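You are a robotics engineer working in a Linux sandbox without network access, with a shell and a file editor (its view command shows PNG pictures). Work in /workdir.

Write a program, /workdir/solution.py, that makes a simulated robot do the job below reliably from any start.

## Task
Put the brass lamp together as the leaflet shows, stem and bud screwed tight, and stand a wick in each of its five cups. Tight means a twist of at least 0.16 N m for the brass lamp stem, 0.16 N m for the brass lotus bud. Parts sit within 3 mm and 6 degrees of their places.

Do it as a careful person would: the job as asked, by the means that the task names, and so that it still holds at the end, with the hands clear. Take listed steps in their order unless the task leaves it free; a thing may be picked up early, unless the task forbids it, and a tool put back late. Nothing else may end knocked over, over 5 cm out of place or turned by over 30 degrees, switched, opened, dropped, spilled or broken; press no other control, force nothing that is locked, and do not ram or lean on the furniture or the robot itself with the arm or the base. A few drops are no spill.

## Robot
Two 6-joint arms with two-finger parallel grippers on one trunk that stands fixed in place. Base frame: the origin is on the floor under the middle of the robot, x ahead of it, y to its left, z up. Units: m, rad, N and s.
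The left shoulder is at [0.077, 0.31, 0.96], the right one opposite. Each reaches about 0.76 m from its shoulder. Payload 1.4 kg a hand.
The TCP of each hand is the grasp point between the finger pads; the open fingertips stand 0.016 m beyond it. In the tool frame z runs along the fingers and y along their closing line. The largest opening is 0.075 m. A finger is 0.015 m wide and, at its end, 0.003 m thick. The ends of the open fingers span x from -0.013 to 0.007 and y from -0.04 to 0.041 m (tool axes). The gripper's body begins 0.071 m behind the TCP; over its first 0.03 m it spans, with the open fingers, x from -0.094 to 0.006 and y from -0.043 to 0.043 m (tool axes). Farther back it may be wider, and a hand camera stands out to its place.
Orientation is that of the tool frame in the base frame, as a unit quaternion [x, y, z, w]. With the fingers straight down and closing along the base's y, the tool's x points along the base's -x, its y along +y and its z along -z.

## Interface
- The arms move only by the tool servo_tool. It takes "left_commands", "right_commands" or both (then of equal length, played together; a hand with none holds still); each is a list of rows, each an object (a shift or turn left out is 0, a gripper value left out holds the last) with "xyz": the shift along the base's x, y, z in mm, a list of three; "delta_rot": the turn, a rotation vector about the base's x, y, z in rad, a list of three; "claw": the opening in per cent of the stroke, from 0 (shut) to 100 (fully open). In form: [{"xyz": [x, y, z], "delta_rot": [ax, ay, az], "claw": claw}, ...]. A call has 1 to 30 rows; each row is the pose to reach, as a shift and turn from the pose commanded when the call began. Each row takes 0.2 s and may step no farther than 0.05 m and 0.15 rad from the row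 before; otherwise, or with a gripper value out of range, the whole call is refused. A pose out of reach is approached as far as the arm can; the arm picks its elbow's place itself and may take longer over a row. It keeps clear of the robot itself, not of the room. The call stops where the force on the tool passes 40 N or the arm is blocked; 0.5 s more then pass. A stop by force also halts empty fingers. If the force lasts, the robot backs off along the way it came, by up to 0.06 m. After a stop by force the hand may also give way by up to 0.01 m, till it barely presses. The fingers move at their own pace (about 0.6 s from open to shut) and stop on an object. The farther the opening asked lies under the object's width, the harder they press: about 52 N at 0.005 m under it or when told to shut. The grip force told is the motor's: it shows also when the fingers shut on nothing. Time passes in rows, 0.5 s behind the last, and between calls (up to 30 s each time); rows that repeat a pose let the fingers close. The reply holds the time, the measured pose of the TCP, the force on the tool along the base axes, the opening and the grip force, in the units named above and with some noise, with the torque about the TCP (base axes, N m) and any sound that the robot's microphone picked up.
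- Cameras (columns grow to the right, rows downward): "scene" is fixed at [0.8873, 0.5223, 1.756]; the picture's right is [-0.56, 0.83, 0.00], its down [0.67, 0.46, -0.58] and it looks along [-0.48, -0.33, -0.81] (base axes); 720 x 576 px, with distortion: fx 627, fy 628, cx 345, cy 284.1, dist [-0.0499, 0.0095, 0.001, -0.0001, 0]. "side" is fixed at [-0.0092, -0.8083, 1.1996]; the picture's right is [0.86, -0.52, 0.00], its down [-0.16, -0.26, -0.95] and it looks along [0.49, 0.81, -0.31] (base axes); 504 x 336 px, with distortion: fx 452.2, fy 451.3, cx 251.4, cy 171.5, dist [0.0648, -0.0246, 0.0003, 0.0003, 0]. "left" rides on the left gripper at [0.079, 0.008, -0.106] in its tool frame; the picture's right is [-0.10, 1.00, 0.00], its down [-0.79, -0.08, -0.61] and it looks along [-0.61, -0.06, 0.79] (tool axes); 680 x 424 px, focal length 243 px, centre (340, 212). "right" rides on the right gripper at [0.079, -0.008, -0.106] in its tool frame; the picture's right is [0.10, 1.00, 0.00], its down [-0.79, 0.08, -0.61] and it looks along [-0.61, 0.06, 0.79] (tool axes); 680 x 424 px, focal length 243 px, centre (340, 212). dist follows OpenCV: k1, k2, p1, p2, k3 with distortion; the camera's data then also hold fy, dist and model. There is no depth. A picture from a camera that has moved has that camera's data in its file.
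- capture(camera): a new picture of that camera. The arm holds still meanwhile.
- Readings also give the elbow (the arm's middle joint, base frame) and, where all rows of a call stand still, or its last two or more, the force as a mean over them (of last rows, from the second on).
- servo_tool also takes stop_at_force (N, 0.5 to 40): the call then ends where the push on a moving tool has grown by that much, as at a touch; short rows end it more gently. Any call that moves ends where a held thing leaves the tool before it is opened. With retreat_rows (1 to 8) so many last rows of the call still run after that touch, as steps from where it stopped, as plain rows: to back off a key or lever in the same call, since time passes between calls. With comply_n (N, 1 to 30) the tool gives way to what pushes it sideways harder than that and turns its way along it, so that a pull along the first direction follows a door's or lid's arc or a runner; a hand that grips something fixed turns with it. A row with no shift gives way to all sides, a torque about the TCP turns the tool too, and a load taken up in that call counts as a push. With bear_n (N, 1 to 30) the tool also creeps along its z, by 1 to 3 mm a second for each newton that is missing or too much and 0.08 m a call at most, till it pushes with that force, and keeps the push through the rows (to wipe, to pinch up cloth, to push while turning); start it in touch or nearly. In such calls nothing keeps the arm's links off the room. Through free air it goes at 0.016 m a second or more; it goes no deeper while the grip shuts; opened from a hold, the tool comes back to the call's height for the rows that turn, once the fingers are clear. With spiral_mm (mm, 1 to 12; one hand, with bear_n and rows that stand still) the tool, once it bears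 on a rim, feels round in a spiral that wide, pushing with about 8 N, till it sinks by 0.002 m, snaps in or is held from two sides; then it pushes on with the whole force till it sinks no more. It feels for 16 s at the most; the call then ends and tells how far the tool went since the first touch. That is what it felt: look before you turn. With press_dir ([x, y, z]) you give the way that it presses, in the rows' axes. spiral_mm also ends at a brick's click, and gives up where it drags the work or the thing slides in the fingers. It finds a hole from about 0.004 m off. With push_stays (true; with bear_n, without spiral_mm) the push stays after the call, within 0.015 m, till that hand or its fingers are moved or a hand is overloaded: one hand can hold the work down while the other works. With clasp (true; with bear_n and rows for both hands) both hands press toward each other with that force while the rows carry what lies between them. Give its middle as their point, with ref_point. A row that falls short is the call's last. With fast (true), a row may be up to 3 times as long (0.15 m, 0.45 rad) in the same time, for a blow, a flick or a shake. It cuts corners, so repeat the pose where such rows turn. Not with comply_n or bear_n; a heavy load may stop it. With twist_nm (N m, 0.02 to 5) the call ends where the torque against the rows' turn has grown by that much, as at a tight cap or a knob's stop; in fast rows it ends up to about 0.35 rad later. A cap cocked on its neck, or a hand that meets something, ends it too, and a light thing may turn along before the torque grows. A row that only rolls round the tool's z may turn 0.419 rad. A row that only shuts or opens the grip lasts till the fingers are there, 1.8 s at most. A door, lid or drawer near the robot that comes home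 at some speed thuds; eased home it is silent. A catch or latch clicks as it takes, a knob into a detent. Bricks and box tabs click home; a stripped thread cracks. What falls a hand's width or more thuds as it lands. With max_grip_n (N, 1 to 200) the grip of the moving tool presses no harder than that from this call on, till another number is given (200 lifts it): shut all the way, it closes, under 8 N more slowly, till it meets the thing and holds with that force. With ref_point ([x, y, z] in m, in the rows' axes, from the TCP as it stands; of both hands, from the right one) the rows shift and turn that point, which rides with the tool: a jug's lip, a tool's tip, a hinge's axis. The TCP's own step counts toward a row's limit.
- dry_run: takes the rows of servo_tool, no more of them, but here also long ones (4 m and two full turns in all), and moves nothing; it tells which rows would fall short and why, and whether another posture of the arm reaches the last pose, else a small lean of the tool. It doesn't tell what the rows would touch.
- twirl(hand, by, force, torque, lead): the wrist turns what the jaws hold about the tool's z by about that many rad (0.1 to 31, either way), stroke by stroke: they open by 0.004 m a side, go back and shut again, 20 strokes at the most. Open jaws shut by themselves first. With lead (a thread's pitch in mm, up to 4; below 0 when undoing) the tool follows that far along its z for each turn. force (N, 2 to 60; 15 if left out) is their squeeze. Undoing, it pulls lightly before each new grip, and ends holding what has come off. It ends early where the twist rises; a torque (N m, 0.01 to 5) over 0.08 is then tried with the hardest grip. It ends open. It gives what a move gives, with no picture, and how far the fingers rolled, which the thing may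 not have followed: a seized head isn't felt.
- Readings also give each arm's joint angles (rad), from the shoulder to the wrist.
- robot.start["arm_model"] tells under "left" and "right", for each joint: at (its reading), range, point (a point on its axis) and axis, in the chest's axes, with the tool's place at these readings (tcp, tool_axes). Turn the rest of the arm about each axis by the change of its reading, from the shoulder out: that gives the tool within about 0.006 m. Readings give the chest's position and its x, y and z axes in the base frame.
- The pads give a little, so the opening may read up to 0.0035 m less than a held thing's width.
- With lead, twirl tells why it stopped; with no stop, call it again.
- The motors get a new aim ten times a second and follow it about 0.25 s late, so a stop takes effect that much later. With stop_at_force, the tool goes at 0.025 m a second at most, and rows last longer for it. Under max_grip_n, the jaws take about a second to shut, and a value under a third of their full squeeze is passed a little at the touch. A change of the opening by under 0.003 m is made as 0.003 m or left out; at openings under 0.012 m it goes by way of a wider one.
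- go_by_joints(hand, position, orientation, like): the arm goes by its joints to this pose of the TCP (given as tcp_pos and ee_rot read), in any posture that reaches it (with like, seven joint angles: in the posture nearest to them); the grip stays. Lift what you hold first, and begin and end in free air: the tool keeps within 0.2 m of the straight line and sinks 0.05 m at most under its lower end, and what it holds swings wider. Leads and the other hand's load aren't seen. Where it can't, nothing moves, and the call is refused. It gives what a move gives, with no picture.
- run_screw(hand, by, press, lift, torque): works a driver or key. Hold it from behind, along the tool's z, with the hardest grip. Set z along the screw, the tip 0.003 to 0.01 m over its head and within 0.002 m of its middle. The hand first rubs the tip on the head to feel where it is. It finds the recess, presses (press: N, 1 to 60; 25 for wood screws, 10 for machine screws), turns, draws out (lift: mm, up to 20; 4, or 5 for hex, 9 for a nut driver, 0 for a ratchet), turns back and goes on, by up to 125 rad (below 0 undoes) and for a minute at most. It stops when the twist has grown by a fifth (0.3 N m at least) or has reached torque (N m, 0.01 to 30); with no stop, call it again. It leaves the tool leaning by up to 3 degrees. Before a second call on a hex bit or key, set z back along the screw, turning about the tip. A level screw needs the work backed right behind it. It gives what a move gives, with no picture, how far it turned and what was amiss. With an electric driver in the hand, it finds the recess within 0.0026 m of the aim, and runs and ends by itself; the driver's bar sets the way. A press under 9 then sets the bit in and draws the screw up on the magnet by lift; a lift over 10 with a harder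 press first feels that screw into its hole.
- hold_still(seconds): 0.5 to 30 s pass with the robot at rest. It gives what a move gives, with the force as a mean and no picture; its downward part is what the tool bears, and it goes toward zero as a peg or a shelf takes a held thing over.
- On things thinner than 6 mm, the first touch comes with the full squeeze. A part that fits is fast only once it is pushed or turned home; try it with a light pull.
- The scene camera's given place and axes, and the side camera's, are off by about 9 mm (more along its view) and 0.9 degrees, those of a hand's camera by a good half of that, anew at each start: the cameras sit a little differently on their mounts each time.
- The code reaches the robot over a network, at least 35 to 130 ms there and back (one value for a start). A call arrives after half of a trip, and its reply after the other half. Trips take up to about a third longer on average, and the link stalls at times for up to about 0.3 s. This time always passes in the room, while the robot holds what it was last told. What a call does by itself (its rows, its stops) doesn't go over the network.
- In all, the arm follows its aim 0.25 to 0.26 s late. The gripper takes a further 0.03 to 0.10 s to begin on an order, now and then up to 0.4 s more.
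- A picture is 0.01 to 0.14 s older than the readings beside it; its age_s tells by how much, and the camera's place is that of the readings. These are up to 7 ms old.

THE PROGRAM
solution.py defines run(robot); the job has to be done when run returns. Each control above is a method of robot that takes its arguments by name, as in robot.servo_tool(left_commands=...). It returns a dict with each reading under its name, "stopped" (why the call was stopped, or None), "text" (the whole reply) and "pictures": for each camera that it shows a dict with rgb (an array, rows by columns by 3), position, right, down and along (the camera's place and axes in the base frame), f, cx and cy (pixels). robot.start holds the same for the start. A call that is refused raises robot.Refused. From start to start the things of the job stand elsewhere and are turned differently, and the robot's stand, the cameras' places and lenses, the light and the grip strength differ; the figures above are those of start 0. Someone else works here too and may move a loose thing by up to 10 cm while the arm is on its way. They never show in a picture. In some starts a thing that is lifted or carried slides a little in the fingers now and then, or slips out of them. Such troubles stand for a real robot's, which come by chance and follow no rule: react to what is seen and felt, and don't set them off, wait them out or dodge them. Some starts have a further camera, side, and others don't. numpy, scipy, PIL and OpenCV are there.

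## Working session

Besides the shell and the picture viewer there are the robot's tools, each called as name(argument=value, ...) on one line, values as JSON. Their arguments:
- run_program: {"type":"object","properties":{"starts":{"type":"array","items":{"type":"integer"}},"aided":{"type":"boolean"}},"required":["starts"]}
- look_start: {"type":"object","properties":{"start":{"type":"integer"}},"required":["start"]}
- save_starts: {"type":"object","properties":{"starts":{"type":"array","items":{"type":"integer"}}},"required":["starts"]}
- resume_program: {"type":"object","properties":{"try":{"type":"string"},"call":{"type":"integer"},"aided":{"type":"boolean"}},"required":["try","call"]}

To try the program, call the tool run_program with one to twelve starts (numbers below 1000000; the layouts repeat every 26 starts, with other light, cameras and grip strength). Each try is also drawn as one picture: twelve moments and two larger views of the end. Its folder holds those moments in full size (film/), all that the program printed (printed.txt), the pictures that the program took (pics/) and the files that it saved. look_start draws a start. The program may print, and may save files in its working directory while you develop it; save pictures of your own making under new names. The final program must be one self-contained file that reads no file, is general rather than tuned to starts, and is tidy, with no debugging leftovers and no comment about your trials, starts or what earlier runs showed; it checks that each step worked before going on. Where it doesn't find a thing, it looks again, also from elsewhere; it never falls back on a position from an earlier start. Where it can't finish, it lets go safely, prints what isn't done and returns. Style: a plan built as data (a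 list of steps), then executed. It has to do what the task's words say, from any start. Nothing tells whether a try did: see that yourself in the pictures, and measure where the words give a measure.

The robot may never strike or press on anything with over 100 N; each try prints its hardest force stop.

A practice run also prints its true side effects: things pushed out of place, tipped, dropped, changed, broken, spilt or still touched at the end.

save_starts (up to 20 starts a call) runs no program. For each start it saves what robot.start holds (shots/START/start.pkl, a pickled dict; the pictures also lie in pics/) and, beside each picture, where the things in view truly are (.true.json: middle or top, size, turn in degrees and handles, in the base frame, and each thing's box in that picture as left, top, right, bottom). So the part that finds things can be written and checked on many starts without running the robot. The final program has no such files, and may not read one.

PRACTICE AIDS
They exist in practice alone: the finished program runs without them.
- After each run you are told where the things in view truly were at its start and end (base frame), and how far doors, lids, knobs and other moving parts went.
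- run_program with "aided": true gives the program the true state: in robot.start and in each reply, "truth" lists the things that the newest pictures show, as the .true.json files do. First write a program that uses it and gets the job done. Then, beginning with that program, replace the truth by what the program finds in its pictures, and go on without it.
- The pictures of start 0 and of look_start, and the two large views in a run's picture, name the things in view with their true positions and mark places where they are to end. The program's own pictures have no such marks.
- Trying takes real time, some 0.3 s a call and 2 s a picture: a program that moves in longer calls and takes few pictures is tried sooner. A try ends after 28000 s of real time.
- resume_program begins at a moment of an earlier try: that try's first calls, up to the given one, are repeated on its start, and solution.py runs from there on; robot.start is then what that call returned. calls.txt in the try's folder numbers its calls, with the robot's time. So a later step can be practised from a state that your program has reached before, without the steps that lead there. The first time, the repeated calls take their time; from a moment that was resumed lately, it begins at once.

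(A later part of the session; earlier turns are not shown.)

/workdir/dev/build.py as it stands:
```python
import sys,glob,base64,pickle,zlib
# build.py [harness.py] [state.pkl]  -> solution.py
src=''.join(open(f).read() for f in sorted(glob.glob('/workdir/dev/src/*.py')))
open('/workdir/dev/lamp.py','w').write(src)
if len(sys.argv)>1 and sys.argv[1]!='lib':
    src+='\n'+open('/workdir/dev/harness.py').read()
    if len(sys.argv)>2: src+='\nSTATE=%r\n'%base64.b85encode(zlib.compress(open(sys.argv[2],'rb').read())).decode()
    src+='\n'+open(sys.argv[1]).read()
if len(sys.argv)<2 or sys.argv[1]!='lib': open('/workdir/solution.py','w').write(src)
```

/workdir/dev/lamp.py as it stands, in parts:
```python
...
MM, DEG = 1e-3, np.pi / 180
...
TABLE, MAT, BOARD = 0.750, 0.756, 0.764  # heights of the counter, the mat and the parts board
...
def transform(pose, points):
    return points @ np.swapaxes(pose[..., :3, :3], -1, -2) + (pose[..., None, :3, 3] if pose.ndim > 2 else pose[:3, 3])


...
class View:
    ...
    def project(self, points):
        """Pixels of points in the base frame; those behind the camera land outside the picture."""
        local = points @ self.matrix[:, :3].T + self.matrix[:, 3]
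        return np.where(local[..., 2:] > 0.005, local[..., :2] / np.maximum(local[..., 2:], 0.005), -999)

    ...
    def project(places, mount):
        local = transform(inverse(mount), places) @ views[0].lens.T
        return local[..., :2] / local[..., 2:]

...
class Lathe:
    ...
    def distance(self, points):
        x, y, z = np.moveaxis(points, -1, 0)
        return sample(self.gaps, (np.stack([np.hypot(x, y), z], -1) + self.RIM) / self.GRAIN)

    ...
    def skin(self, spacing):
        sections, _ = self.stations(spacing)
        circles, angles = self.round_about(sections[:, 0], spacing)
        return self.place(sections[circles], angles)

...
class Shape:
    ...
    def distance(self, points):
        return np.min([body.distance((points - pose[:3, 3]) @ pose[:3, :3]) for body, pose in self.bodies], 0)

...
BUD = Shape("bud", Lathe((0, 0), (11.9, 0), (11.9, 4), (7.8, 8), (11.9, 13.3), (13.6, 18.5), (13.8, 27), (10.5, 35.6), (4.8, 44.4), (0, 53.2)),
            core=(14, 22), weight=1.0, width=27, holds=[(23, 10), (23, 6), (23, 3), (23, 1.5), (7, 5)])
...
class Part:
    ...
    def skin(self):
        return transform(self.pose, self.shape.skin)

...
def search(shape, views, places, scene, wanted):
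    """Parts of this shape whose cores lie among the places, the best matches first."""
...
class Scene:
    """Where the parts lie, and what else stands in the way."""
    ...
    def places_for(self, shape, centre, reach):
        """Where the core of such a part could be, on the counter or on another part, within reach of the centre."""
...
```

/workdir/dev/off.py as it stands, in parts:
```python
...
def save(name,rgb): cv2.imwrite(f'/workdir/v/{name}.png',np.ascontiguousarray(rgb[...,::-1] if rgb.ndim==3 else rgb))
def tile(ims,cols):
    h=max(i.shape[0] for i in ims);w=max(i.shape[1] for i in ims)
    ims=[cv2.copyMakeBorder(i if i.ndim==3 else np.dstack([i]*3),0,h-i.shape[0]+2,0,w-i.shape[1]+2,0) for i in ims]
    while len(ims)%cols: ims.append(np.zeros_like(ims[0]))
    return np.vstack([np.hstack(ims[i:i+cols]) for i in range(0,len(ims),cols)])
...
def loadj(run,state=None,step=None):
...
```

```bash
cd /workdir; cat dev/src/60_planning.py dev/src/65_paths.py; cat dev/off.py dev/harness.py dev/x_job.py
```

```text
# ---------------------------------------------------------------- planning

def filled(corners, spacing):
    """Evenly spaced points in the hull of the corners, beginning with those."""
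    kept = np.array(corners, float)
    for ends in combinations(corners, 2):
        for point in np.linspace(*ends, 40):
            if norm(kept - point).min() > spacing:
                kept = np.r_[kept, [point]]
    return kept


HAND_SPHERES = np.array(  # centre and radius in mm, and the finger that each rides on
    [(x, finger * y, z, radius, finger) for finger in (1, -1)
     for body, spacing, radius in ((FINGER_TIP, 4.5, 0), (FINGER_ROOT, 12, 2)) for x, y, z in filled(body, spacing)]
    + [(*point, 7, 0) for point in filled(HOUSING, 27)] + [(20, 0, -115, 27, 0), (50, 0, -115, 27, 0)])
LEANS, BEARINGS = np.arange(-135, 136, 15) * DEG, np.arange(0, 360, 10) * DEG
FINGER_ROOM = 10 * MM  # the jaws open by this much more than a part is wide
RUN_UP, LIFT = 50 * MM, 40 * MM  # the straight stretches of the empty and of the loaded hand
RELAY_COST = 4.0


def arm_spheres(arm, joints, opening, load=np.zeros((0, 3))):
    """Centres and radii of spheres that cover the hand, its camera, its load (tool-frame points) and the forearm."""
    frames = arm.frames(joints)
    camera = transform(arm.mount, grid((-10, -10, -10), (10, 10, -10), 20).reshape(-1, 3) * MM)
    tool, (elbow, wrist, hand) = frames[-1], (frames[k][..., None, :3, 3] for k in (2, 3, 4))
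    spread = HAND_SPHERES[:, 4:] * (tool[..., :3, 1] * np.reshape(opening, (-1, 1)) / 2)[..., None, :]
    centres = [transform(tool, HAND_SPHERES[:, :3] * MM) + spread, transform(tool, camera), transform(tool, load),
               hand, wrist + (elbow - wrist) * np.linspace(0, 1, 6)[:, None]]
    return np.concatenate(centres, -2), MM * np.r_[HAND_SPHERES[:, 3], [16] * 4, [0] * len(load), [45] * 7]


def grip_table(*rows):
    """Ways to hold a part: the tool's pose in the part's frame, the width between the pads, and how poor the grip is."""
    return np.rec.array(list(rows), dtype=[("pose", float, (4, 4)), ("width", float), ("cost", float)])


def grips_on(shape):
    rows = []
    for height, beyond in shape.holds:
        cost = (2.7 * MM / beyond) ** 2 + ((height - shape.holds[0, 0]) / shape.height) ** 2
        for aside in (-4 * MM, 0, 4 * MM):
            pad = FINGERS_DOWN @ shift(aside, 0, beyond - 16 * MM)
            rows += [(shift(z=height) @ turn("y", -lean) @ pad, shape.width, cost + 100 * abs(aside) + 0.5 * (lean - 0.2) ** 2) for lean in LEANS]
    if shape is BUD:  # end to end, where its sides can't be reached
        rows += [(shift(*shape.middle) @ turn("x", way * 90 * DEG) @ FINGERS_DOWN @ shift(z=-12 * MM), shape.height, 3.0) for way in (1, -1)]
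    palm = np.array([(-94, -43, -135), (7, 43, -62)]) * MM
    return grip_table(*(row for row in rows if box_distance(transform(inverse(row[0]), shape.skin), *palm).min() > 5 * MM))


def stances(arm, scene, part, grips, others, lift=LIFT):
    """Tool poses round the part, for each grip and bearing, and their costs (infinite where they won't do)."""
    poses = part.pose @ turn("z", BEARINGS) @ grips.pose[:, None]
    path = [poses] + [pose for share in (1, 0.4) for pose in (poses @ shift(z=-share * RUN_UP), shift(z=share * lift) @ poses)]
    joints, slack = arm.backward(np.array(path))
    slack = slack.min(0)
    able = (slack > 0.04) & (transform(poses, np.r_[[arm.mount[:3, 3]], np.array(HOUSING) * MM])[..., 2].min(-1) > TABLE)
    room, neighbours = np.ones((2, *able.shape))
    for stage in joints:
        centres, radii = arm_spheres(arm, stage[able], grips.width[able.nonzero()[0]] + FINGER_ROOM)
        room[able] = np.minimum(room[able], (scene.distance(centres, [part]) - radii).min(-1))
        neighbours[able] = np.minimum(neighbours[able], (parts_distance(centres, others) - radii).min(-1))
        able &= (room > -1.5 * MM) & (neighbours > 0)  # a fingertip may brush the ground
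    short = lambda value, enough: np.maximum(1 - value / enough, 0) ** 2
    costs = (3 * short(room, 3 * MM) + 2 * short(neighbours, 12 * MM) + 1.5 * short(slack, 0.4) + 4 * short(slack, 0.15)
             + 0.15 * (joints[0, ..., 4:] ** 2).sum(-1))
    return poses, np.where(able, costs, np.inf)


def best_stances(arm, scene, part, grips, others):
    poses, costs = stances(arm, scene, part, grips, others)
    return poses[np.arange(len(grips)), costs.argmin(1)], costs.min(1)


@dataclass
class Route:
    """One carry: which arm takes the part at which tool pose, and where it puts it."""
    cost: float
    arm: Arm = None
    width: float = 0.0
    take: np.ndarray = None
    goal: np.ndarray = None
    give: np.ndarray = None


class Options:
    """The grips with which the arms can hold a part where it is, and the best tool pose for each."""

    def __init__(self, arms, scene, part, others):
        self.scene, self.shape, self.others, self.grips = scene, part.shape, others, grips_on(part.shape)
        reaches = self.grips.pose[:, 2, 3] + 12 * MM * self.grips.pose[:, 2, 2] - part.shape.core
        self.grips.cost += (part.shape.weight * reaches * np.sin(part.tilt) / 0.05) ** 2  # a heavy lying part would swing in the fingers
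        self.choices = {arm: best_stances(arm, scene, part, self.grips, others) for arm in arms}

    def to(self, goal):
        best = Route(np.inf)
        for arm, (takes, costs) in self.choices.items():
            costs = costs + self.grips.cost
            for batch in np.array_split(np.argsort(costs), len(costs) // 20 + 1):
                if costs[batch[0]] < best.cost - 0.2:
                    gives, more = best_stances(arm, self.scene, Part(self.shape, goal), self.grips[batch], self.others)
                    k = (costs[batch] + more).argmin()
                    route = Route(costs[batch[k]] + more[k], arm, self.grips.width[batch[k]], takes[batch[k]], goal, gives[k])
                    best = min(best, route, key=lambda route: route.cost)
        return best


def resting_places(scene, part, others):
    """Poses in which the part could be put down for a while, on the board and clear of everything."""
    radius = max(part.shape.radius, part.reach if part.shape in (BUD, WICK) else 0)
    inset = BOARD_SIZE / 2 - min(radius, 0.03) - 10 * MM
    spots = transform(scene.board.pose, grid((*-inset, 0), (*inset, 0), 10 * MM).reshape(-1, 3))
    room = np.minimum(scene.distance(spots + 0.06 * UP, []) + 0.05, parts_distance(spots + 8 * MM * UP, others))
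    room = np.minimum(room, norm(spots - transform(scene.board.pose, PEG))) - radius
    worth, poses = np.where(room > 6 * MM, 3 * np.minimum(room, 0.05) - norm(spots - (0.3, 0, BOARD)), -np.inf), []
    while np.isfinite(worth.max()) and len(poses) < 3:
        poses.append(shift(*spots[worth.argmax()]))
        worth[norm(spots - poses[-1][:3, 3]) < 0.07] = -np.inf
    if part.shape in (BUD, WICK) and poses:
        lying = shift(z=part.shape.radius) @ turn("z", np.arange(8) * 45 * DEG) @ turn("y", 90 * DEG) @ shift(z=-part.shape.core)
        poses += list(poses[0] @ lying)
    return poses


def plan_route(arms, scene, part, goals):
    """The carry to one of the goals, or to a resting place from which another grip or the other arm does better."""
    others = scene.without(part)
    start = Options(arms, scene, part, others)
    routes = [start.to(goal) for goal in goals]
    if min(route.cost for route in routes) > RELAY_COST + 3:
        ends = [Options(arms, scene, Part(part.shape, goal), others) for goal in sorted(goals, key=lambda goal: goal[0, 3])[:2]]
        for pose in resting_places(scene, part, others):
            routes.append(start.to(pose))
            if np.isfinite(routes[-1].cost):
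                routes[-1].cost += min(end.to(pose).cost for end in ends) + RELAY_COST
    return min(routes, key=lambda route: route.cost)


def plan_strokes(arms, scene, part):
    """The arm, the tool's first pose and the angle of a long clockwise stroke about the part's axis."""
    grips = grips_on(part.shape)
    grips = grips[grips.pose[:, 2, 2] < -0.7]  # a leaning hand drags the lamp about
    others, best = scene.without(part), (np.inf,)
    for arm in arms:
        poses, costs = stances(arm, scene, part, grips, others, lift=0.0)
        for length in range(4, 19):
            runs = (np.arange(len(BEARINGS))[:, None] - np.arange(length + 1)) % len(BEARINGS)
            totals = costs[:, runs].max(2) + (2 * grips.cost + 12 * grips.pose[:, 2, 2])[:, None] + 40 / length
            grip, first = np.unravel_index(totals.argmin(), totals.shape)
            if totals[grip, first] < best[0]:
                best = totals[grip, first], arm, poses[grip, first], length * BEARINGS[1]
    if len(best) == 1:
        raise Trouble(f"there is no way to turn the {part.shape.name}")
    return best[1:]


def plan_giving(arm, scene, goals):
    """The best of the goals for the part as it sits in the hand: its number, and the tool's pose there."""
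    grips, best = grip_table((inverse(arm.held.pose), arm.width, 0.0)), (np.inf,)
    for k, goal in enumerate(goals):
        for rise in np.arange(5) * MM:  # the fingers may need it let go a little higher
            poses, costs = best_stances(arm, scene, Part(arm.held.shape, shift(z=rise) @ goal), grips, scene.parts)
            if costs[0] + rise / (1.5 * MM) < best[0]:
                best = costs[0] + rise / (1.5 * MM), k, poses[0]
    if len(best) == 1:
        raise Trouble(f"the {arm.held.shape.name} can't be put down in this grip")
    return best[1:]


# ---------------------------------------------------------------- paths and viewpoints

MARGIN = 12 * MM


def clearances(arm, scene, joints, opening):
    """The spheres of the arm and its load in these postures, and how far each keeps from everything."""
    centres, radii = arm_spheres(arm, joints, opening, arm.held.skin[::3] if arm.held else np.zeros((0, 3)))
    gaps = scene.distance(centres, scene.parts) - radii
    if arm.held:  # should it slip out, it is to fall on the counter
        gaps[:, 0] = np.minimum(gaps[:, 0], scene.over_counter(centres[:, 0]))
    return centres, gaps


def plan_path(arm, scene, goal, opening, chance):
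    """Postures from the present one to the goal, with free straight moves between them."""
    ends = np.array([arm.joints, goal])
    end_centres, end_gaps = clearances(arm, scene, ends, opening)

    def free(joints):
        centres, gaps = clearances(arm, scene, joints, opening)
        allowed = (end_gaps - MM + 0.2 * norm(centres[:, None] - end_centres)).min(1)
        return (gaps > np.minimum(allowed, MARGIN)).all(1)

    @cache
    def passable(i, j):
        steps = np.linspace(nodes[i], nodes[j], int(5 * lengths[i, j]))
        return free(steps[3::6]).all() and free(steps).all()

    nodes = ends
    shares, rises, backs = np.reshape(np.meshgrid([0, 0.5, 1], [0.02, 0.05, 0.1, 0.16, 0.22], [0, 0.04, 0.1]), (3, -1))
    for spread in (0, 0.15, 0.3, 0.5):
        blends = ends[0] + shares[:, None] * (ends[1] - ends[0]) + chance.normal(0, spread, (len(shares), 6))
        joints, slack = arm.backward(shift(z=rises) @ arm.forward(blends) @ shift(z=-backs))
        nodes = np.r_[nodes, joints[(slack > 0.05) & free(joints)]]
        tips = arm.forward(nodes)[:, :3, 3]
        lengths = norm(tips[:, None] - tips) / 0.04 + norm(nodes[:, None] - nodes) / 0.3 + 3
        links = lengths.copy()
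        while (before := shortest_path(links, indices=0, return_predecessors=True)[1])[1] >= 0:
            chain = [1]
            while chain[0]:
                chain.insert(0, before[chain[0]])
            blocked = next((pair for pair in zip(chain, chain[1:]) if not passable(*sorted(pair))), None)
            if blocked is None:
                return nodes[chain]
            links[blocked] = links[blocked[::-1]] = np.inf
    raise Trouble("there is no free path")


def eased(arm, postures):
    """Joint angles, one for each servo row, that begin and end each stretch gently."""
    path = []
    for start, end in zip(postures, postures[1:]):
        way = twist_between(arm.forward(start), arm.forward(end))
        rows = int(1.5 * max(norm(way[:3]) / 0.04, norm(way[3:]) / 0.13, abs(end - start).max() / 0.13)) + 2
        path += [start + (end - start) * (1 - np.cos(np.pi * row / rows)) / 2 for row in range(1, rows + 1)]
    return path


def plan_vantage(arm, scene, part, near, eyes, chance, lowest=0.0):
    """A tool pose round the one given that shows the part well, and from another side than these eyes."""
    pivot, view, screens = shift(*part.middle), View(arm, arm.picture), scene.screens(part)
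    window = view.clear * (1 - view.silhouette(arm.held.skin)) if arm.held else view.clear
    marks = part.skin[::len(part.skin) // 40 + 1]
    for spread in (1, 1.6, 2.5):
        swings, nudges = spread * chance.normal(size=(2, 1500, 6)) * [[(0, 0, 0, 0.3, 0.3, 0.5)], [(0.025,) * 3 + (0.2,) * 3]]
        poses = nudged(pivot, swings) @ inverse(pivot) @ nudged(near, nudges)
        joints, slack = arm.backward(poses)
        shown = sample(window, np.round(view.project(transform(view.tool @ inverse(poses), marks)))).mean(1)
        sights = (poses @ arm.mount)[:, :3, 3] - part.middle
        apart = norm(unit(sights)[:, None] - unit(np.reshape(eyes, (-1, 3)) - part.middle)).min(1, initial=0.6)
        worth = (0.2 + apart) * np.minimum(max(0.15, 2 * part.reach) / norm(sights), 1) / (1 + 0.1 * norm(joints - arm.joints))
        best = np.argsort(-worth * shown * (slack > 0.1) * (poses[:, 2, 3] > lowest))[:250]
        best = best[(slack[best] > 0.1) & (poses[best, 2, 3] > lowest)]
        best = best[clearances(arm, scene, joints[best], arm.width)[1].min(1, initial=1) > MARGIN + 8 * MM][:24]
        shares = np.array([visible_outline(part, view.as_from(joints[k]), screens)[4] for k in best])
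        if len(best) > 3 and shares.max() > 0.1:
            return poses[best[(worth[best] * shares).argmax()]]
    raise Trouble(f"there is no view of the {part.shape.name}")
# offline helpers: rebuild arms and views from a run's log
import sys,pickle,glob,json,time
sys.path.insert(0,'/workdir/dev')
import lamp
from lamp import *
np.set_printoptions(precision=3,suppress=True,linewidth=200)
class Fake:
    def __init__(s,start): s.start=start
def load(run,calibrated=False):
    L=pickle.load(open(f'/workdir/runs/{run}/log.pkl','rb'))
    st=dict(L['start']);st['pictures']=L['cams']
    rob=Fake(st);arms={h:Arm(rob,h) for h in('left','right')}
    V=[]
    for i,d in enumerate(L['views']):
        a=arms[d['hand']]
        v=View(a,dict(d['pic'],rgb=cv2.imdecode(d['png'],1)));v.reading=d['reading'];v.width=d['width'];v.id=i;v.call=d['call'];V.append(v)
        if calibrated: a.offset=d['offset'].copy();a.mount=d['mount'].copy()
    return L,arms,V
def save(name,rgb): cv2.imwrite(f'/workdir/v/{name}.png',np.ascontiguousarray(rgb[...,::-1] if rgb.ndim==3 else rgb))
def tile(ims,cols):
    h=max(i.shape[0] for i in ims);w=max(i.shape[1] for i in ims)
    ims=[cv2.copyMakeBorder(i if i.ndim==3 else np.dstack([i]*3),0,h-i.shape[0]+2,0,w-i.shape[1]+2,0) for i in ims]
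    while len(ims)%cols: ims.append(np.zeros_like(ims[0]))
    return np.vstack([np.hstack(ims[i:i+cols]) for i in range(0,len(ims),cols)])
def truth(n):
    out=[];on=False
    for l in open('/workdir/layouts.txt'):
        if l.startswith('=='): on=int(l.split()[1])==n%26
        elif on:
            nm=l[3:26].strip();c=eval(l[l.index('('):l.index(')')+1]);r=l[l.index(')')+1:]
            r=r[r.index(']')+1:].split() if ']' in r else ['0','0']
            out.append((nm,np.array(c),float(r[0]),float(r[1])))
    return out
import os
RUNS=['006_start4','006_start6']+sorted(os.path.basename(r) for r in glob.glob('/workdir/runs/007*'))
def num(run): return int(run.split('start')[1])
def loadc(run):
    L,arms,V=load(run);c=pickle.load(open(f'/workdir/dev/cal_{run}.pkl','rb'))
    for h,a in arms.items(): a.offset,a.mount=c[0][h]
    for v,t in zip(V,c[1]): v.tweak=t
    for v in V: v.update()
    return L,arms,V
SH={s.name:s for s in(FOOT,DISH,STEM,RING,BUD,WICK)}
def true_parts(n):
    out=[]
    for nm,c,yaw,tilt in truth(n):
        for k,s in SH.items():
            if k in nm and 'switch' not in nm:
                out.append(Part(s,shift(*c)@turn('z',yaw*DEG)@turn('x',tilt*DEG)@shift(*-s.middle)))
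    return out
def draw(part,v,others=(),size=220,pad=1.25):
    pts,px,out,wo,_=visible_outline(part,v,others);c=v.project(part.middle)
    R=max(abs(v.project(transform(part.pose,part.shape.skin))-c).max()*pad,8);s=size/2/R
    im=cv2.warpAffine(v.rgb,np.array([[s,0,size/2-s*c[0]],[0,s,size/2-s*c[1]]]),(size,size),flags=cv2.INTER_CUBIC)
    for p in px: cv2.circle(im,tuple(np.int32(((p-c)*s+size/2)*16)),14,(0,0,255),-1,cv2.LINE_AA,4)
    cv2.putText(im,'%d %.2f'%(getattr(v,'id',0),part.match),(2,12),0,.4,(255,0,0));return im
def hz():
    src=open('/workdir/dev/harness.py').read();src=src[src.index('_POINTS={}'):];g=vars(lamp);g['Spy']=Fake;g['pickle']=pickle;exec(src,g);return g['freeze'],g['thaw']
def loadr(run,state):
    L=pickle.load(open(f'/workdir/runs/{run}/log.pkl','rb'));S=hz()[1](open(state,'rb').read(),None);arms=S[0];V=[]
    for i,d in enumerate(L['views']):
        a=arms[d['hand']];v=View(a,dict(d['pic'],rgb=cv2.imdecode(d['png'],1)));v.reading=d['reading'];v.width=d['width'];v.id=i;v.call=d['call'];v.update();V.append(v)
    return L,S,V
def crop(v,c,R,size=300):
    c=v.project(c);s=size/2/R
    return cv2.warpAffine(v.rgb,np.array([[s,0,size/2-s*c[0]],[0,s,size/2-s*c[1]]]),(size,size),flags=cv2.INTER_CUBIC)
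def axial(part,v,rmax,z0,z1,s=6,over=True):
    "picture resampled on the plane through the part's axis that faces the camera; profile drawn on the right half"
    e=transform(inverse(part.pose),v.eye);b=np.arctan2(e[1],e[0])+np.pi/2
    r,z=np.meshgrid(np.arange(-rmax,rmax,1/s),np.arange(z1,z0,-1/s))
    px=v.project(transform(part.pose,np.dstack([r*np.cos(b),r*np.sin(b),z]).reshape(-1,3)*MM)).reshape(r.shape+(2,))
    im=cv2.remap(v.rgb,px.astype(np.float32),None,cv2.INTER_CUBIC)
    pts=part.shape.outline(e,.5*MM)[0];n=np.array([e[0],e[1],0]);q=(e+(pts-e)*((e@n)/((e-pts)@n))[:,None])/MM
    for x,y in zip(q[:,0]*np.cos(b)+q[:,1]*np.sin(b),q[:,2]):
        if over: cv2.circle(im,(int((x+rmax)*s*16),int((z1-y)*s*16)),9,(0,0,255),-1,cv2.LINE_AA,4)
    for y in range(int(np.ceil(z0/10)*10),int(z1),10): cv2.putText(im,'-%d'%y,(0,int((z1-y)*s)+4),0,.35,(255,255,255))
    return im
def loadj(run,state=None,step=None):
    "log, job (state after step), views"
    d=f'/workdir/runs/{run}';L=pickle.load(open(d+'/log.pkl','rb'))
    f=state or glob.glob(f'{d}/state_s{step}_*.pkl')[0];job=hz()[1](open(f,'rb').read(),None)[1];arms={a.name:a for a in job.arms};V=[]
    for i,e in enumerate(L['views']):
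        a=arms[e['hand']];h=a.held;a.held=e['held'] and Part(SH[e['held'][0]],e['held'][1])
        v=View(a,dict(e['pic'],rgb=cv2.imdecode(e['png'],1)));a.held=h;v.reading=e['reading'];v.width=e['width'];v.id=i;v.call=e['call'];v.update();V.append(v)
        v.truth=L['calls'][e['call']-1][2].get('truth')
    return L,job,V
def drawm(part,v,others=(),size=300,pad=1.25,reach=2):
    "outline coloured by whether an edge was found: green hit, red miss"
    pts,px,out,wo,_=visible_outline(part,v,others);c=v.project(part.middle)
    R=min(max(abs(v.project(part.skin)-c).max()*pad,8),300);s=size/2/R
    im=cv2.warpAffine(v.rgb,np.array([[s,0,size/2-s*c[0]],[0,s,size/2-s*c[1]]]),(size,size),flags=cv2.INTER_CUBIC if s>1 else cv2.INTER_AREA)
    if len(pts):
        miss,plain=find_edges(v,px,out,reach,part.shape.brass);h=np.minimum(plain/.04,1)*np.clip(2-abs(miss)/.7,0,1)
        for p,k,w in zip(px,h,wo): cv2.circle(im,tuple(np.int32(((p-c)*s+size/2)*16)),16 if w>.5 else 8,(0,160,0) if k>.5 else (255,0,255),-1,cv2.LINE_AA,4)
        cv2.putText(im,'%d %.2f n%d'%(v.id,h@wo/wo.sum(),wo.sum()),(2,12),0,.45,(0,0,255))
    return im
def whole_of(job,shapes=None):
    ps=[p for p in job.lamp.values() if p.shape is not RING and(shapes is None or p.shape in shapes)]
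    return Part(Shape("lamp",[(p.shape.bodies[0][0],shift(z=job.height_of(p.shape))) for p in ps],core=(0,0)),job.lamp[FOOT].pose)
def scatter(x,y,c=None,title='',ylim=None,xlim=None,size=(330,190)):
    w,h=size;im=np.full((h,w,3),255,np.uint8);x,y=np.asarray(x,float),np.asarray(y,float);xl=xlim or(x.min(),x.max()+1e-9);yl=ylim or(y.min(),y.max()+1e-9)
    X=lambda v:int(28+(v-xl[0])/(xl[1]-xl[0])*(w-34));Y=lambda v:int(h-14-(v-yl[0])/(yl[1]-yl[0])*(h-26))
    for v in np.linspace(*yl,5): cv2.line(im,(28,Y(v)),(w,Y(v)),(220,220,220));cv2.putText(im,'%.3g'%v,(0,Y(v)+3),0,.32,(0,0,0))
    for v in np.linspace(*xl,4): cv2.putText(im,'%.3g'%v,(X(v)-14,h-2),0,.32,(0,0,0))
    P=[(220,0,0),(0,0,220),(0,150,0),(200,120,0),(160,0,160),(0,160,160)]
    for k,(a,b) in enumerate(zip(x,y)): cv2.circle(im,(X(a),Y(np.clip(b,*yl))),1,P[int(c[k])%6] if c is not None else P[0],-1)
    cv2.putText(im,title,(34,9),0,.36,(0,0,0));return im
def load3(run):
    L,arms,V=load(run);c=pickle.load(open(f'/workdir/dev/cal3_{run}.pkl','rb'))
    for h,a in arms.items(): a.offset,a.mount,a.stand=c[0][h]
    for v,t in zip(V,c[1]): v.tweak=t
    for v,e in zip(V,L['views']):
        v.held=e.get('held') and Part(SH[e['held'][0]],e['held'][1]);v.update()
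    D=pickle.load(open(f'/workdir/dev/det3_{run}.pkl','rb'));S=Scene(D[-2][1],D[-1][1]);S.parts=[Part(SH[n],p,m) for n,p,m in D[:-2]]
    return L,arms,V,S
def along(position, axis):
    axis = unit(np.asarray(axis, float))
    return shift(*position) @ turn("z", np.arctan2(axis[1], axis[0])) @ turn("y", np.arccos(np.clip(axis[2], -1, 1)))
import pickle,base64,zlib,traceback,time as _time
np.set_printoptions(precision=4,suppress=True,linewidth=220)
_OUT=open('out.txt','w'); _VIEWS=[]; _CALLS=[]
def note(*w):
    print('[%d]'%len(_CALLS),*w,file=_OUT); _OUT.flush()
_lk=Arm.look
def _look(arm):
    s=_lk(arm); pic=arm.picture; s.id=len(_VIEWS)
    _VIEWS.append(dict(hand=arm.name,pic={k:pic[k] for k in('f','cx','cy')},png=cv2.imencode('.png',np.asarray(pic['rgb']))[1],reading=s.reading.copy(),width=s.width,offset=arm.offset.copy(),mount=arm.mount.copy(),call=len(_CALLS),held=arm.held and (arm.held.shape.name,arm.held.pose.copy())))
    return s
Arm.look=_look
class Spy:
    def __init__(s,r): s.r=r; s.start=r.start; s.Refused=r.Refused; s.truth=r.start.get('truth')
    def __getattr__(s,n):
        def f(**k):
            o=getattr(s.r,n)(**k)
            if o.get('truth'): s.truth=o['truth']
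            _CALLS.append((n,k,{a:b for a,b in o.items() if a!='pictures'}))
            return o
        return f
def dump(robot):
    pickle.dump(dict(views=_VIEWS,calls=_CALLS,start={k:v for k,v in robot.start.items() if k!='pictures'},cams={h:{k:v for k,v in p.items() if k!='rgb'} for h,p in robot.start.get('pictures',{}).items()}),open('log.pkl','wb'))
def guarded(fn):
    def run(robot):
        r=Spy(robot)
        try: fn(r)
        except BaseException: note(traceback.format_exc()); print('EXC')
        finally: dump(r)
    return run
_POINTS={}
class _P(pickle.Pickler):
    def persistent_id(s,o):
        if isinstance(o,(Spy,)) or type(o).__name__=='Fake': return 'robot'
        if isinstance(o,Shape): return o.name
        if isinstance(o,View): return 'view'
        if isinstance(o,np.ndarray) and o.shape==(424,680,3): return 'rgb'
    def reducer_override(s,o):
        if isinstance(o,type) and globals().get(o.__name__) is o: return (eval,('_G[%r]'%o.__name__,))
        return NotImplemented
def freeze(state):
    import io;b=io.BytesIO();_P(b).dump(state);return b.getvalue()
def thaw(blob,robot):
    import io,builtins;builtins._G=globals()
    u=pickle.Unpickler(io.BytesIO(blob));u.persistent_load=lambda k:robot if k=='robot' else None if k=='view' else np.zeros((424,680,3),np.uint8) if k=='rgb' else globals()[k.upper()]
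    return u.load()
def restore(robot): return thaw(zlib.decompress(base64.b85decode(STATE)),robot)
def checkpoint(name,state):
    note('checkpoint',name);open('state_%s_%d.pkl'%(name,len(_CALLS)),'wb').write(freeze(state))
def main(robot):
    first=0
    if 'STATE' in globals():
        first,job=restore(robot)
        if 'PATCH' in globals(): first=PATCH(job,first)
    else: job=Job(robot)
    for number in range(first,min(len(PLAN),LAST)):
        note('STEP',PLAN[number][0],'t=%s'%(_CALLS[-1][2].get('time') if _CALLS else 0))
        if not carry_out(job,*PLAN[number]):
            print('FAILED',PLAN[number][0]);note('FAILED');return
        checkpoint('s%d'%(number+1),(number+1,job))
    note('DONE t=%s'%_CALLS[-1][2].get('time'))
LAST=99
run=guarded(main)
```

```bash
cd /workdir; grep -n "STEP\|TROUBLE" runs/023_start3/out.txt | cut -c1-150; sed -n '/STEP stand the bud/,$p' runs/023_start3/out.txt | cut -c1-170 | head -70; sed -n '/== 3 /,/== 4 /p' layouts.txt | cut -c1-120
```

```text
1:[0] STEP look the counter over t=0
55:[36] STEP find the foot t=None
57:[36] STEP put the dish on the foot t=None
86:[67] STEP stand the stem on the foot t=None
113:[95] STEP screw the stem tight t=None
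163:[217] STEP put the ring on the stem t=379.5
193:[246] STEP stand the bud on the stem t=None
283:[310] TROUBLE stand the bud on the stem the bud has been moved
295:[321] TROUBLE stand the bud on the stem the bud is no longer there
306:[329] TROUBLE stand the bud on the stem there is no view of the bud
307:[333] TROUBLE stand the bud on the stem there is no view of the bud
308:[337] TROUBLE stand the bud on the stem there is no view of the bud
309:[341] TROUBLE stand the bud on the stem there is no view of the bud
310:[345] TROUBLE stand the bud on the stem there is no view of the bud
311:[349] TROUBLE stand the bud on the stem there is no view of the bud
[246] STEP stand the bud on the stem t=None
[246] move right [ 0.5682 -0.3418  0.8714] 2
[248] move right [ 0.5637 -0.3334  0.8786] 2
[250] spot bud [ 0.5805 -0.2904  0.764 ] 0.21 0.78 109 0.78
[250] spot bud [ 0.5755 -0.2854  0.7765] 0.16 0.54 78 0.79
[250] spot bud [ 0.573  -0.2979  0.7715] 0.13 0.49 63 0.50
[250] spot bud [ 0.568  -0.2879  0.7865] 0.12 0.49 37 0.63
[250] seek bud [ 0.558  -0.3129  0.764 ] []
[250] move right [ 0.5551 -0.3439  0.8806] 2
[252] move right [ 0.556  -0.3366  0.8863] 2
[254] spot bud [ 0.58   -0.2907  0.764 ] 0.25 0.83 111 0.78
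[254] spot bud [ 0.575  -0.2857  0.774 ] 0.19 0.50 40 0.63
[254] spot bud [ 0.5725 -0.2982  0.7715] 0.17 0.48 39 0.66
[254] spot bud [ 0.5675 -0.2882  0.784 ] 0.14 0.46 38 0.66
[254] spot bud [ 0.5825 -0.2782  0.7665] 0.13 0.51 101 0.65
[254] spot bud [ 0.5675 -0.3007  0.784 ] 0.10 0.43 0 0.47
[254] seek bud [ 0.5775 -0.3382  0.764 ] []
[254] move right [ 0.5759 -0.2078  0.8725] 2
[256] move right [ 0.5521 -0.1958  0.877 ] 2
[258] spot bud [ 0.5798 -0.2908  0.764 ] 0.31 0.85 111 0.78
[258] spot bud [ 0.5748 -0.2833  0.774 ] 0.24 0.49 44 0.65
[258] spot bud [ 0.5823 -0.2783  0.764 ] 0.16 0.46 39 0.66
[258] spot bud [ 0.5673 -0.2833  0.784 ] 0.15 0.48 40 0.54
[258] spot bud [ 0.5748 -0.2958  0.774 ] 0.15 0.69 110 0.76
[258] spot bud [ 0.5573 -0.2833  0.7915] 0.11 0.38 42 0.51
[258] seek bud [ 0.5798 -0.2083  0.764 ] []
[258] move right [ 0.4438 -0.3669  0.8736] 2
[260] move right [ 0.4425 -0.3146  0.8731] 2
[262] seek bud [ 0.4476 -0.336   0.764 ] []
[262] move right [ 0.4203 -0.2003  0.8811] 2
[264] move right [ 0.4362 -0.1888  0.8937] 2
[266] spot bud [ 0.3876 -0.1524  0.8215] 0.12 0.21 91 0.42
[266] spot bud [ 0.3979 -0.1096  0.809 ] 0.10 0.27 90 0.61
[266] spot bud [ 0.3979 -0.1071  0.8215] 0.10 0.26 86 0.74
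[266] seek bud [ 0.4498 -0.206   0.764 ] []
[266] move right [ 0.5728 -0.4657  0.873 ] 2
[268] move right [ 0.5655 -0.415   0.873 ] 2
[270] seek bud [ 0.5753 -0.4682  0.764 ] []
[270] move right [ 0.4049 -0.5021  0.8731] 2
[272] move right [ 0.4428 -0.4888  0.8802] 2
[274] seek bud [ 0.4453 -0.466   0.764 ] []
[274] move right [ 0.5509 -0.0067  0.8732] 3
[276] move right [ 0.5524 -0.0941  0.8717] 2
[278] seek bud [ 0.5821 -0.0783  0.764 ] []
[278] move right [ 0.3342 -0.3305  0.8728] 2
[280] move right [ 0.3315 -0.3019  0.8755] 2
[282] seek bud [ 0.3176 -0.3337  0.764 ] []
[282] move right [ 0.4465 -0.0835  0.8797] 2
[284] move right [ 0.4542 -0.0944  0.8772] 2
[286] spot bud [0.4192 0.015  0.819 ] 0.21 0.32 93 0.88
[286] spot bud [0.4271 0.009  0.7865] 0.19 0.34 36 0.92
[286] spot bud [0.4321 0.019  0.7815] 0.17 0.29 0 0.96
[286] spot bud [0.4596 0.024  0.7665] 0.17 0.38 89 0.87
[286] spot bud [0.4146 0.024  0.7665] 0.16 0.64 86 0.89
[286] spot bud [0.4471 0.019  0.7665] 0.15 0.54 0 0.94
[286] spot bud [0.3946 0.024  0.7715] 0.14 0.30 87 0.68
[286] seek bud [ 0.4521 -0.076   0.764 ] []
[286] move right [ 0.34   -0.2119  0.8742] 2
[288] move right [ 0.3435 -0.1771  0.8735] 2
[290] seek bud [ 0.3198 -0.2037  0.764 ] []
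[290] move right [ 0.312  -0.4635  0.8824] 2
[292] move right [ 0.2777 -0.4966  0.8767] 2
[294] seek bud [ 0.3153 -0.4637  0.764 ] []
[294] move right [ 0.3345 -0.0772  0.8706] 2
[297] move right [ 0.3419 -0.0309  0.8772] 2
[299] spot bud [0.4217 0.01   0.8265] 0.16 0.34 40 0.82
[299] spot bud [0.4221 0.0063 0.7865] 0.15 0.34 96 0.88
[299] spot bud [0.4021 0.0263 0.7715] 0.15 0.40 85 0.90
[299] spot bud [0.4146 0.0238 0.769 ] 0.14 0.35 35 0.95
[299] spot bud [0.3921 0.0038 0.789 ] 0.13 0.37 42 0.79
== 3 [1.0056, 0.7029, 1.4388] True
   brass drip dish        (0.491, -0.112, 0.771) [0.12, 0.12, 0.014] -91.0 0 [0.764, 0.778]
   brass lamp foot        (0.436, 0.069, 0.784) [0.116, 0.116, 0.068] -51.0 0 [0.75, 0.818]
   brass lamp stem        (0.518, -0.313, 0.827) [0.027, 0.027, 0.127] -91.0 0 [0.764, 0.891]
   brass lotus bud        (0.576, -0.293, 0.765) [0.027, 0.027, 0.053] -53.0 112 [0.738, 0.791]
   cotton wick            (0.311, -0.112, 0.757) [0.015, 0.015, 0.031] 90.0 91 [0.746, 0.768]
   cotton wick            (0.365, -0.244, 0.779) [0.015, 0.015, 0.031] -140.0 0 [0.764, 0.795]
   cotton wick            (0.39, -0.15, 0.779) [0.015, 0.015, 0.031] 149.0 0 [0.764, 0.795]
   cotton wick            (0.403, -0.102, 0.779) [0.015, 0.015, 0.031] -156.0 0 [0.764, 0.795]
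   cotton wick            (0.572, -0.228, 0.766) [0.015, 0.015, 0.031] -173.0 0 [0.75, 0.781]
   five-cup lamp ring     (0.45, -0.232, 0.772) [0.114, 0.111, 0.016] -91.0 0 [0.764, 0.78]
   lamp leaflet           (0.429, 0.401, 0.883) [0.42, 0.193, 0.265] -92.0 0 [0.75, 1.015]
   lamp parts board       (0.45, -0.197, 0.762) [0.31, 0.23, 0.025] -91.0 0 [0.75, 0.775]
   small potted plant     (0.673, -0.264, 0.825) [0.225, 0.105, 0.138] -90.0 0 [0.756, 0.894]
   swing switch           (0.674, -0.435, 0.802) None None None None
   umbrella switch        (0.674, -0.482, 0.802) None None None None
== 4 [-0.0812, 0.8986, 1.4848] True
```

```bash
cd /workdir; grep -n "survey" -A 11 runs/023_start3/out.txt | cut -c1-150 | head -14; cat dev/held.py; cat dev/thr2.py
```

```text
44:[36] survey [ 0.45  -0.196  0.764] [ 0.581  -0.1971  0.    ] 
45-   foot [0.4399 0.0702 0.7839] 0 0.91 
46-   dish [ 0.4934 -0.1126  0.7713] 1 0.97 
47-   ring [ 0.4565 -0.2323  0.7722] 0 0.94 
48-   stem [ 0.5204 -0.3136  0.8278] 0 0.95 
49-   wick [ 0.3669 -0.2441  0.7801] 0 0.93 
50-   wick [ 0.3923 -0.1501  0.78  ] 0 0.91 
51-   wick [ 0.4051 -0.1023  0.7802] 0 0.89 
52-   wick [ 0.3123 -0.1126  0.7575] 89 0.86 
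53-   wick [ 0.5747 -0.228   0.7654] 0 0.85
54-[36] checkpoint s1
55-[36] STEP find the foot t=None
from off import *
def new(v):
    views=[v];tool=v.tool
    found=best_fit([(v.held.moved(tool),GRIPPED)],views,[],(6,4,3,2));m0=found.match
    if found.match<.8:
        swung=[v.held.moved(tool@turn('y',a*DEG)) for a in(0,7,-7,14,-14,22,-22,32,-32)]
        found=best_fit([(found,GRIPPED)]+[(p,SLIPPED) for p in swung],views,[])
    return m0,found
def one(s):
    L,job,V=loadj('%s_start%d'%(sys.argv[1],s),step=1);o=[];ims=[]
    for v in V:
        if v.held:
            m0,f=new(v)
            if m0<.8:
                t=twist_between(v.held.pose@shift(*f.shape.middle),inverse(v.tool)@f.pose@shift(*f.shape.middle));o.append('%s%d %.2f>%.2f %.0fmm %.0f°'%(f.shape.name[0],v.id,m0,f.match,norm(t[:3])*1e3,np.arccos(min(1,v.held.pose[:3,2]@(inverse(v.tool)@f.pose)[:3,2]))/DEG))
                if f.match<.72: im=drawm(f,v,size=200,pad=1.5);cv2.putText(im,'s%d'%s,(2,196),0,.5,(255,0,0));ims.append(im)
    return s,o,ims
if __name__=='__main__':
    from multiprocessing import Pool
    I=[]
    for s,o,ims in Pool(2).imap(one,[int(r.split('start')[1]) for r in sorted(glob.glob('/workdir/runs/%s_*'%sys.argv[1]))]): print(s,'; '.join(o));I+=ims
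    save('a',tile(I[:24],6))
import sys,re,pickle,numpy as np
run,name=sys.argv[1:3];L=pickle.load(open('/workdir/runs/%s/log.pkl'%run,'rb'));on=False
for l in open('/workdir/runs/%s/out.txt'%run):
    w=l.split()
    if len(w)<2: continue
    if w[1]=='STEP': on=('the '+name+' on') in l
    if on and w[1] in('thread','held','TROUBLE','seat')+tuple(sys.argv[3:]):
        n=int(w[0][1:-1]);T=L['calls'][n-1][2].get('truth') or [];g=lambda k:next((t for t in T if t['name'].endswith(k)),None)
        p,f=g(name),g('stem' if name in('bud','ring') else 'foot')
        print(l.strip()[:90],'|',(np.round((np.array(p['centre'])-(f['centre'][0],f['centre'][1],0))*1e3),p['tilt']) if p and f else p and (p['centre'],p['tilt']))
```

```bash
cd /workdir/dev; export OMP_NUM_THREADS=1 OPENBLAS_NUM_THREADS=1; python build.py lib; cat > t1.py <<'E'
from off import *
L,job,V=loadj('023_start3',step=6);S=job.scene
vs=[v for v in V if 247<v.call<260]
p=search(BUD,vs,S.places_for(BUD,np.array([.58,-.29,.76]),.03),Scene.__new__(Scene) if 0 else S,1)
S.holds=lambda p:True
p=search(BUD,vs,S.places_for(BUD,np.array([.58,-.29,.76]),.03),S,1)[0]
print(p.middle,p.tilt/DEG,p.match,S.board.distance(p.skin).min(),S.distance(p.skin,[]).min(),p.skin.min(0),p.skin.max(0))
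ims=[]
for v in vs[:6]:
    im=v.rgb.copy()
    for y in np.arange(-.2,.2,.005):
        for x,z,c in((0,MAT,(255,0,0)),):
            cv2.circle(im,tuple(np.int32(v.project(transform(S.mat,np.array([x,y,z]))))),1,c,-1)
        cv2.circle(im,tuple(np.int32(v.project(transform(S.board.pose,np.array([.115,y,0]))))),1,(0,0,255),-1)
    ims.append(im)
save('a',tile(ims[:4],2))
E
python t1.py; sed -n '/STEP stand the bud/,$p' ../runs/023_start3/out.txt | cut -c1-170 | tail -45 | head -38
```

```text
[ 0.579 -0.294  0.762] 111.10881400683937 0.8539079350897464 0.0029174814 -0.005574801936745644 [ 0.566 -0.317  0.749] [ 0.597 -0.267  0.781]
[303] spot bud [0.4993 0.0592 0.784 ] 0.14 0.33 53 0.60
[303] spot bud [0.4843 0.1442 0.7665] 0.13 0.26 41 0.61
[303] spot bud [0.5268 0.1242 0.769 ] 0.13 0.26 93 0.55
[303] spot bud [0.4843 0.1243 0.9248] 0.12 0.47 98 0.42
[303] spot bud [0.4843 0.1217 0.779 ] 0.12 0.79 57 0.86
[303] seek bud [0.5843 0.0517 0.764 ] [(array([0.4743, 0.1079, 0.7937]), np.float64(0.79))]
[303] move right [ 0.15 -0.56  1.07] 2
[305] move left [0.3248 0.0919 0.8567] 3
[308] move left [0.3659 0.0287 0.8508] 2
[310] refind bud [ -6.2   0.2   2.6  63.3  11.8 -39.3] tilt 60 match 0.53 colour 0.74 [102, 103]
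[310] spot bud [0.5318 0.0079 0.7665] 0.28 0.73 91 0.96
[310] spot bud [0.5218 0.0154 0.769 ] 0.27 0.76 91 0.94
[310] spot bud [0.5418 0.0029 0.759 ] 0.26 0.00 38 0.77
[310] spot bud [0.5118 0.0229 0.774 ] 0.25 0.66 60 0.90
[310] spot bud [0.5018 0.0304 0.779 ] 0.22 0.79 89 0.85
[310] TROUBLE stand the bud on the stem the bud has been moved
[314] move left [0.15 0.56 1.07] 4
[316] move right [ 0.5011 -0.0047  0.8573] 2
[319] move right [0.507  0.0087 0.8592] 2
[321] refind bud [  -2.6    0.3    0.    83.5 -128.3 -240.1] tilt 98 match 0.15 colour 0.62 [104, 105]
[321] spot bud [0.4249 0.1528 0.794 ] 0.24 0.00 0 0.00
[321] spot bud [0.4474 0.0328 0.784 ] 0.22 0.35 94 0.99
[321] spot bud [0.4499 0.0203 0.7865] 0.22 0.35 91 0.96
[321] spot bud [0.4274 0.1403 0.794 ] 0.21 0.00 0 0.00
[321] spot bud [0.4367 0.0925 0.804 ] 0.18 0.83 87 0.93
[321] spot bud [0.4378 0.0791 0.9382] 0.18 0.26 89 0.70
[321] spot bud [0.4939 0.0843 0.9198] 0.18 0.26 83 0.66
[321] TROUBLE stand the bud on the stem the bud is no longer there
[325] move right [ 0.529  -0.0027  0.8801] 3
[327] move right [ 0.3959 -0.0178  0.8767] 3
[329] spot bud [0.4299 0.1153 0.779 ] 0.21 0.08 85 0.93
[329] spot bud [0.4024 0.0491 0.8065] 0.20 0.46 88 0.93
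[329] spot bud [0.4299 0.1253 0.7715] 0.18 0.00 0 0.96
[329] spot bud [0.4874 0.1028 0.779 ] 0.16 0.74 98 0.91
[329] spot bud [0.3899 0.0328 0.7715] 0.15 0.63 43 0.83
[329] spot bud [0.4349 0.1028 0.784 ] 0.15 0.08 93 0.93
[329] spot bud [0.4224 0.0325 0.8115] 0.15 0.31 91 0.94
[329] seek bud [0.4824 0.0378 0.7913] [(array([0.4789, 0.1084, 0.7893]), np.float64(0.74))]
```

View /workdir/v/a.png

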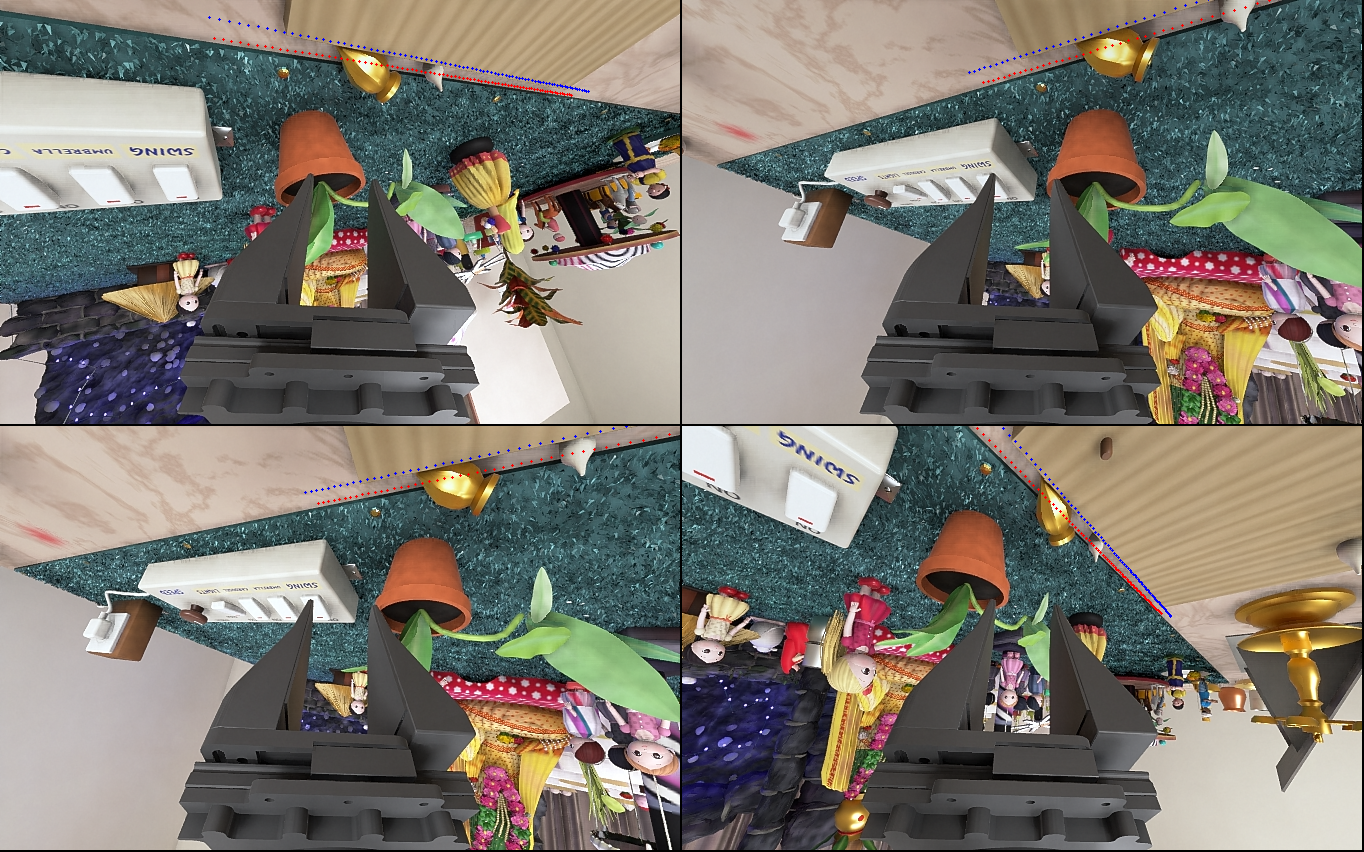

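```bash
cd /workdir; sed -n '/STEP stand the bud/,$p' runs/023_start4/out.txt | cut -c1-170 | head -60; sed -n '/== 4 /,/== 5 /p' layouts.txt | cut -c1-120 | grep -v wick; grep -n "survey" -A 11 runs/023_start4/out.txt | cut -c1-150 | grep -v wick
```

```text
[223] STEP stand the bud on the stem t=None
[223] move left [0.15 0.56 1.07] 3
[224] move right [ 0.5576 -0.1524  0.8372] 2
[227] move right [ 0.5455 -0.1817  0.8143] 2
[229] refind bud [ -1.1  -0.9   0.8 -93.8 -18.5 -42.1] tilt 90 match 0.95 colour 0.78 [68, 69]
[229] TROUBLE stand the bud on the stem the bud is out of reach
[233] move right [ 0.5482 -0.151   0.8378] 2
[235] move right [ 0.5751 -0.1214  0.848 ] 2
[237] refind bud [ 0.2 -0.6 -0.3  5.5  2.5  2.6] tilt 90 match 0.94 colour 0.74 [70, 71]
[237] TROUBLE stand the bud on the stem the bud is out of reach
[241] move right [ 0.5547 -0.2479  0.8456] 2
[243] move right [ 0.5293 -0.1529  0.8146] 2
[245] refind bud [ 0.3  1.7  0.7 -4.1 -0.1 -3.9] tilt 90 match 0.89 colour 0.68 [72, 73]
[245] TROUBLE stand the bud on the stem the bud is out of reach
[249] move right [ 0.5466 -0.1443  0.8212] 2
[251] move right [ 0.5457 -0.1463  0.8298] 2
[253] refind bud [ 0.  -1.4 -0.9 10.1  2.6  5.8] tilt 89 match 0.97 colour 0.75 [74, 75]
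[253] TROUBLE stand the bud on the stem the bud is out of reach
[257] move right [ 0.5442 -0.1638  0.836 ] 2
[259] move right [ 0.5558 -0.1607  0.8133] 2
[261] refind bud [ -0.4   0.4   0.9 -11.5  -2.4 -11.7] tilt 90 match 0.91 colour 0.73 [76, 77]
[261] TROUBLE stand the bud on the stem the bud is out of reach
[265] move right [ 0.5746 -0.2047  0.8422] 2
[267] move right [ 0.5333 -0.1936  0.8517] 3
[269] refind bud [ 0.6  0.8 -0.2  1.7  0.9 11.8] tilt 90 match 0.93 colour 0.72 [78, 79]
[269] TROUBLE stand the bud on the stem the bud is out of reach
[273] move right [ 0.537  -0.2237  0.8415] 2
[275] move right [ 0.5322 -0.1351  0.8369] 2
[278] refind bud [ 1.4 -0.7 -1.7 14.8  2.8 10.8] tilt 89 match 0.87 colour 0.74 [80, 81]
[278] route bud right 8.2 [[ 0.9513 -0.1677 -0.2588]
 [-0.0115  0.002   0.006 ]] 
[278] move right [ 0.5569 -0.1878  0.8203] 2
[280] refind bud [-1.2  0.6 -0.1 -7.8 -1.4 -6.7] tilt 90 match 0.93 colour 0.74 [80, 81, 82]
[281] approach [ -2.5  -0.6 -10.9  -0.4   9.   -5.8]
[281] TROUBLE stand the bud on the stem the hand is blocked
[286] move right [ 0.5176 -0.1767  0.8143] 2
[288] move right [ 0.5624 -0.2197  0.8434] 2
[291] refind bud [ -0.7  -0.4   1.3 -11.6  -2.5 -10.6] tilt 90 match 0.95 colour 0.76 [83, 84]
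[291] TROUBLE stand the bud on the stem the bud is out of reach
[295] FAILED
== 4 [-0.0812, 0.8986, 1.4848] True
   brass drip dish        (0.49, 0.0, 0.771) [0.12, 0.12, 0.014] -93.0 0 [0.764, 0.778]
   brass lamp foot        (0.422, 0.216, 0.784) [0.116, 0.116, 0.068] 169.0 0 [0.75, 0.818]
   brass lamp stem        (0.509, -0.202, 0.827) [0.027, 0.027, 0.127] -93.0 0 [0.764, 0.891]
   brass lotus bud        (0.568, -0.18, 0.763) [0.027, 0.027, 0.053] 10.0 90 [0.747, 0.779]
   five-cup lamp ring     (0.444, -0.118, 0.772) [0.114, 0.111, 0.016] -93.0 0 [0.764, 0.78]
   lamp parts board       (0.446, -0.083, 0.762) [0.31, 0.23, 0.025] -93.0 0 [0.75, 0.775]
   sponge                 (0.4, -0.59, 0.766) None None None None
== 5 [0.9064, 1.0254, 1.5002] True
47:[36] survey [ 0.44  -0.08   0.764] [ 0.573 -0.08   0.   ] 
48-   foot [0.4177 0.2206 0.7843] 1 0.91 
49-   dish [0.4851 0.0027 0.7715] 0 0.96 
50-   ring [ 0.4439 -0.1154  0.772 ] 0 0.87 
51-   stem [ 0.5046 -0.1989  0.828 ] 0 0.94 
52-   bud [ 0.5634 -0.1768  0.7641] 85 0.87 
58-[36] checkpoint s1
```

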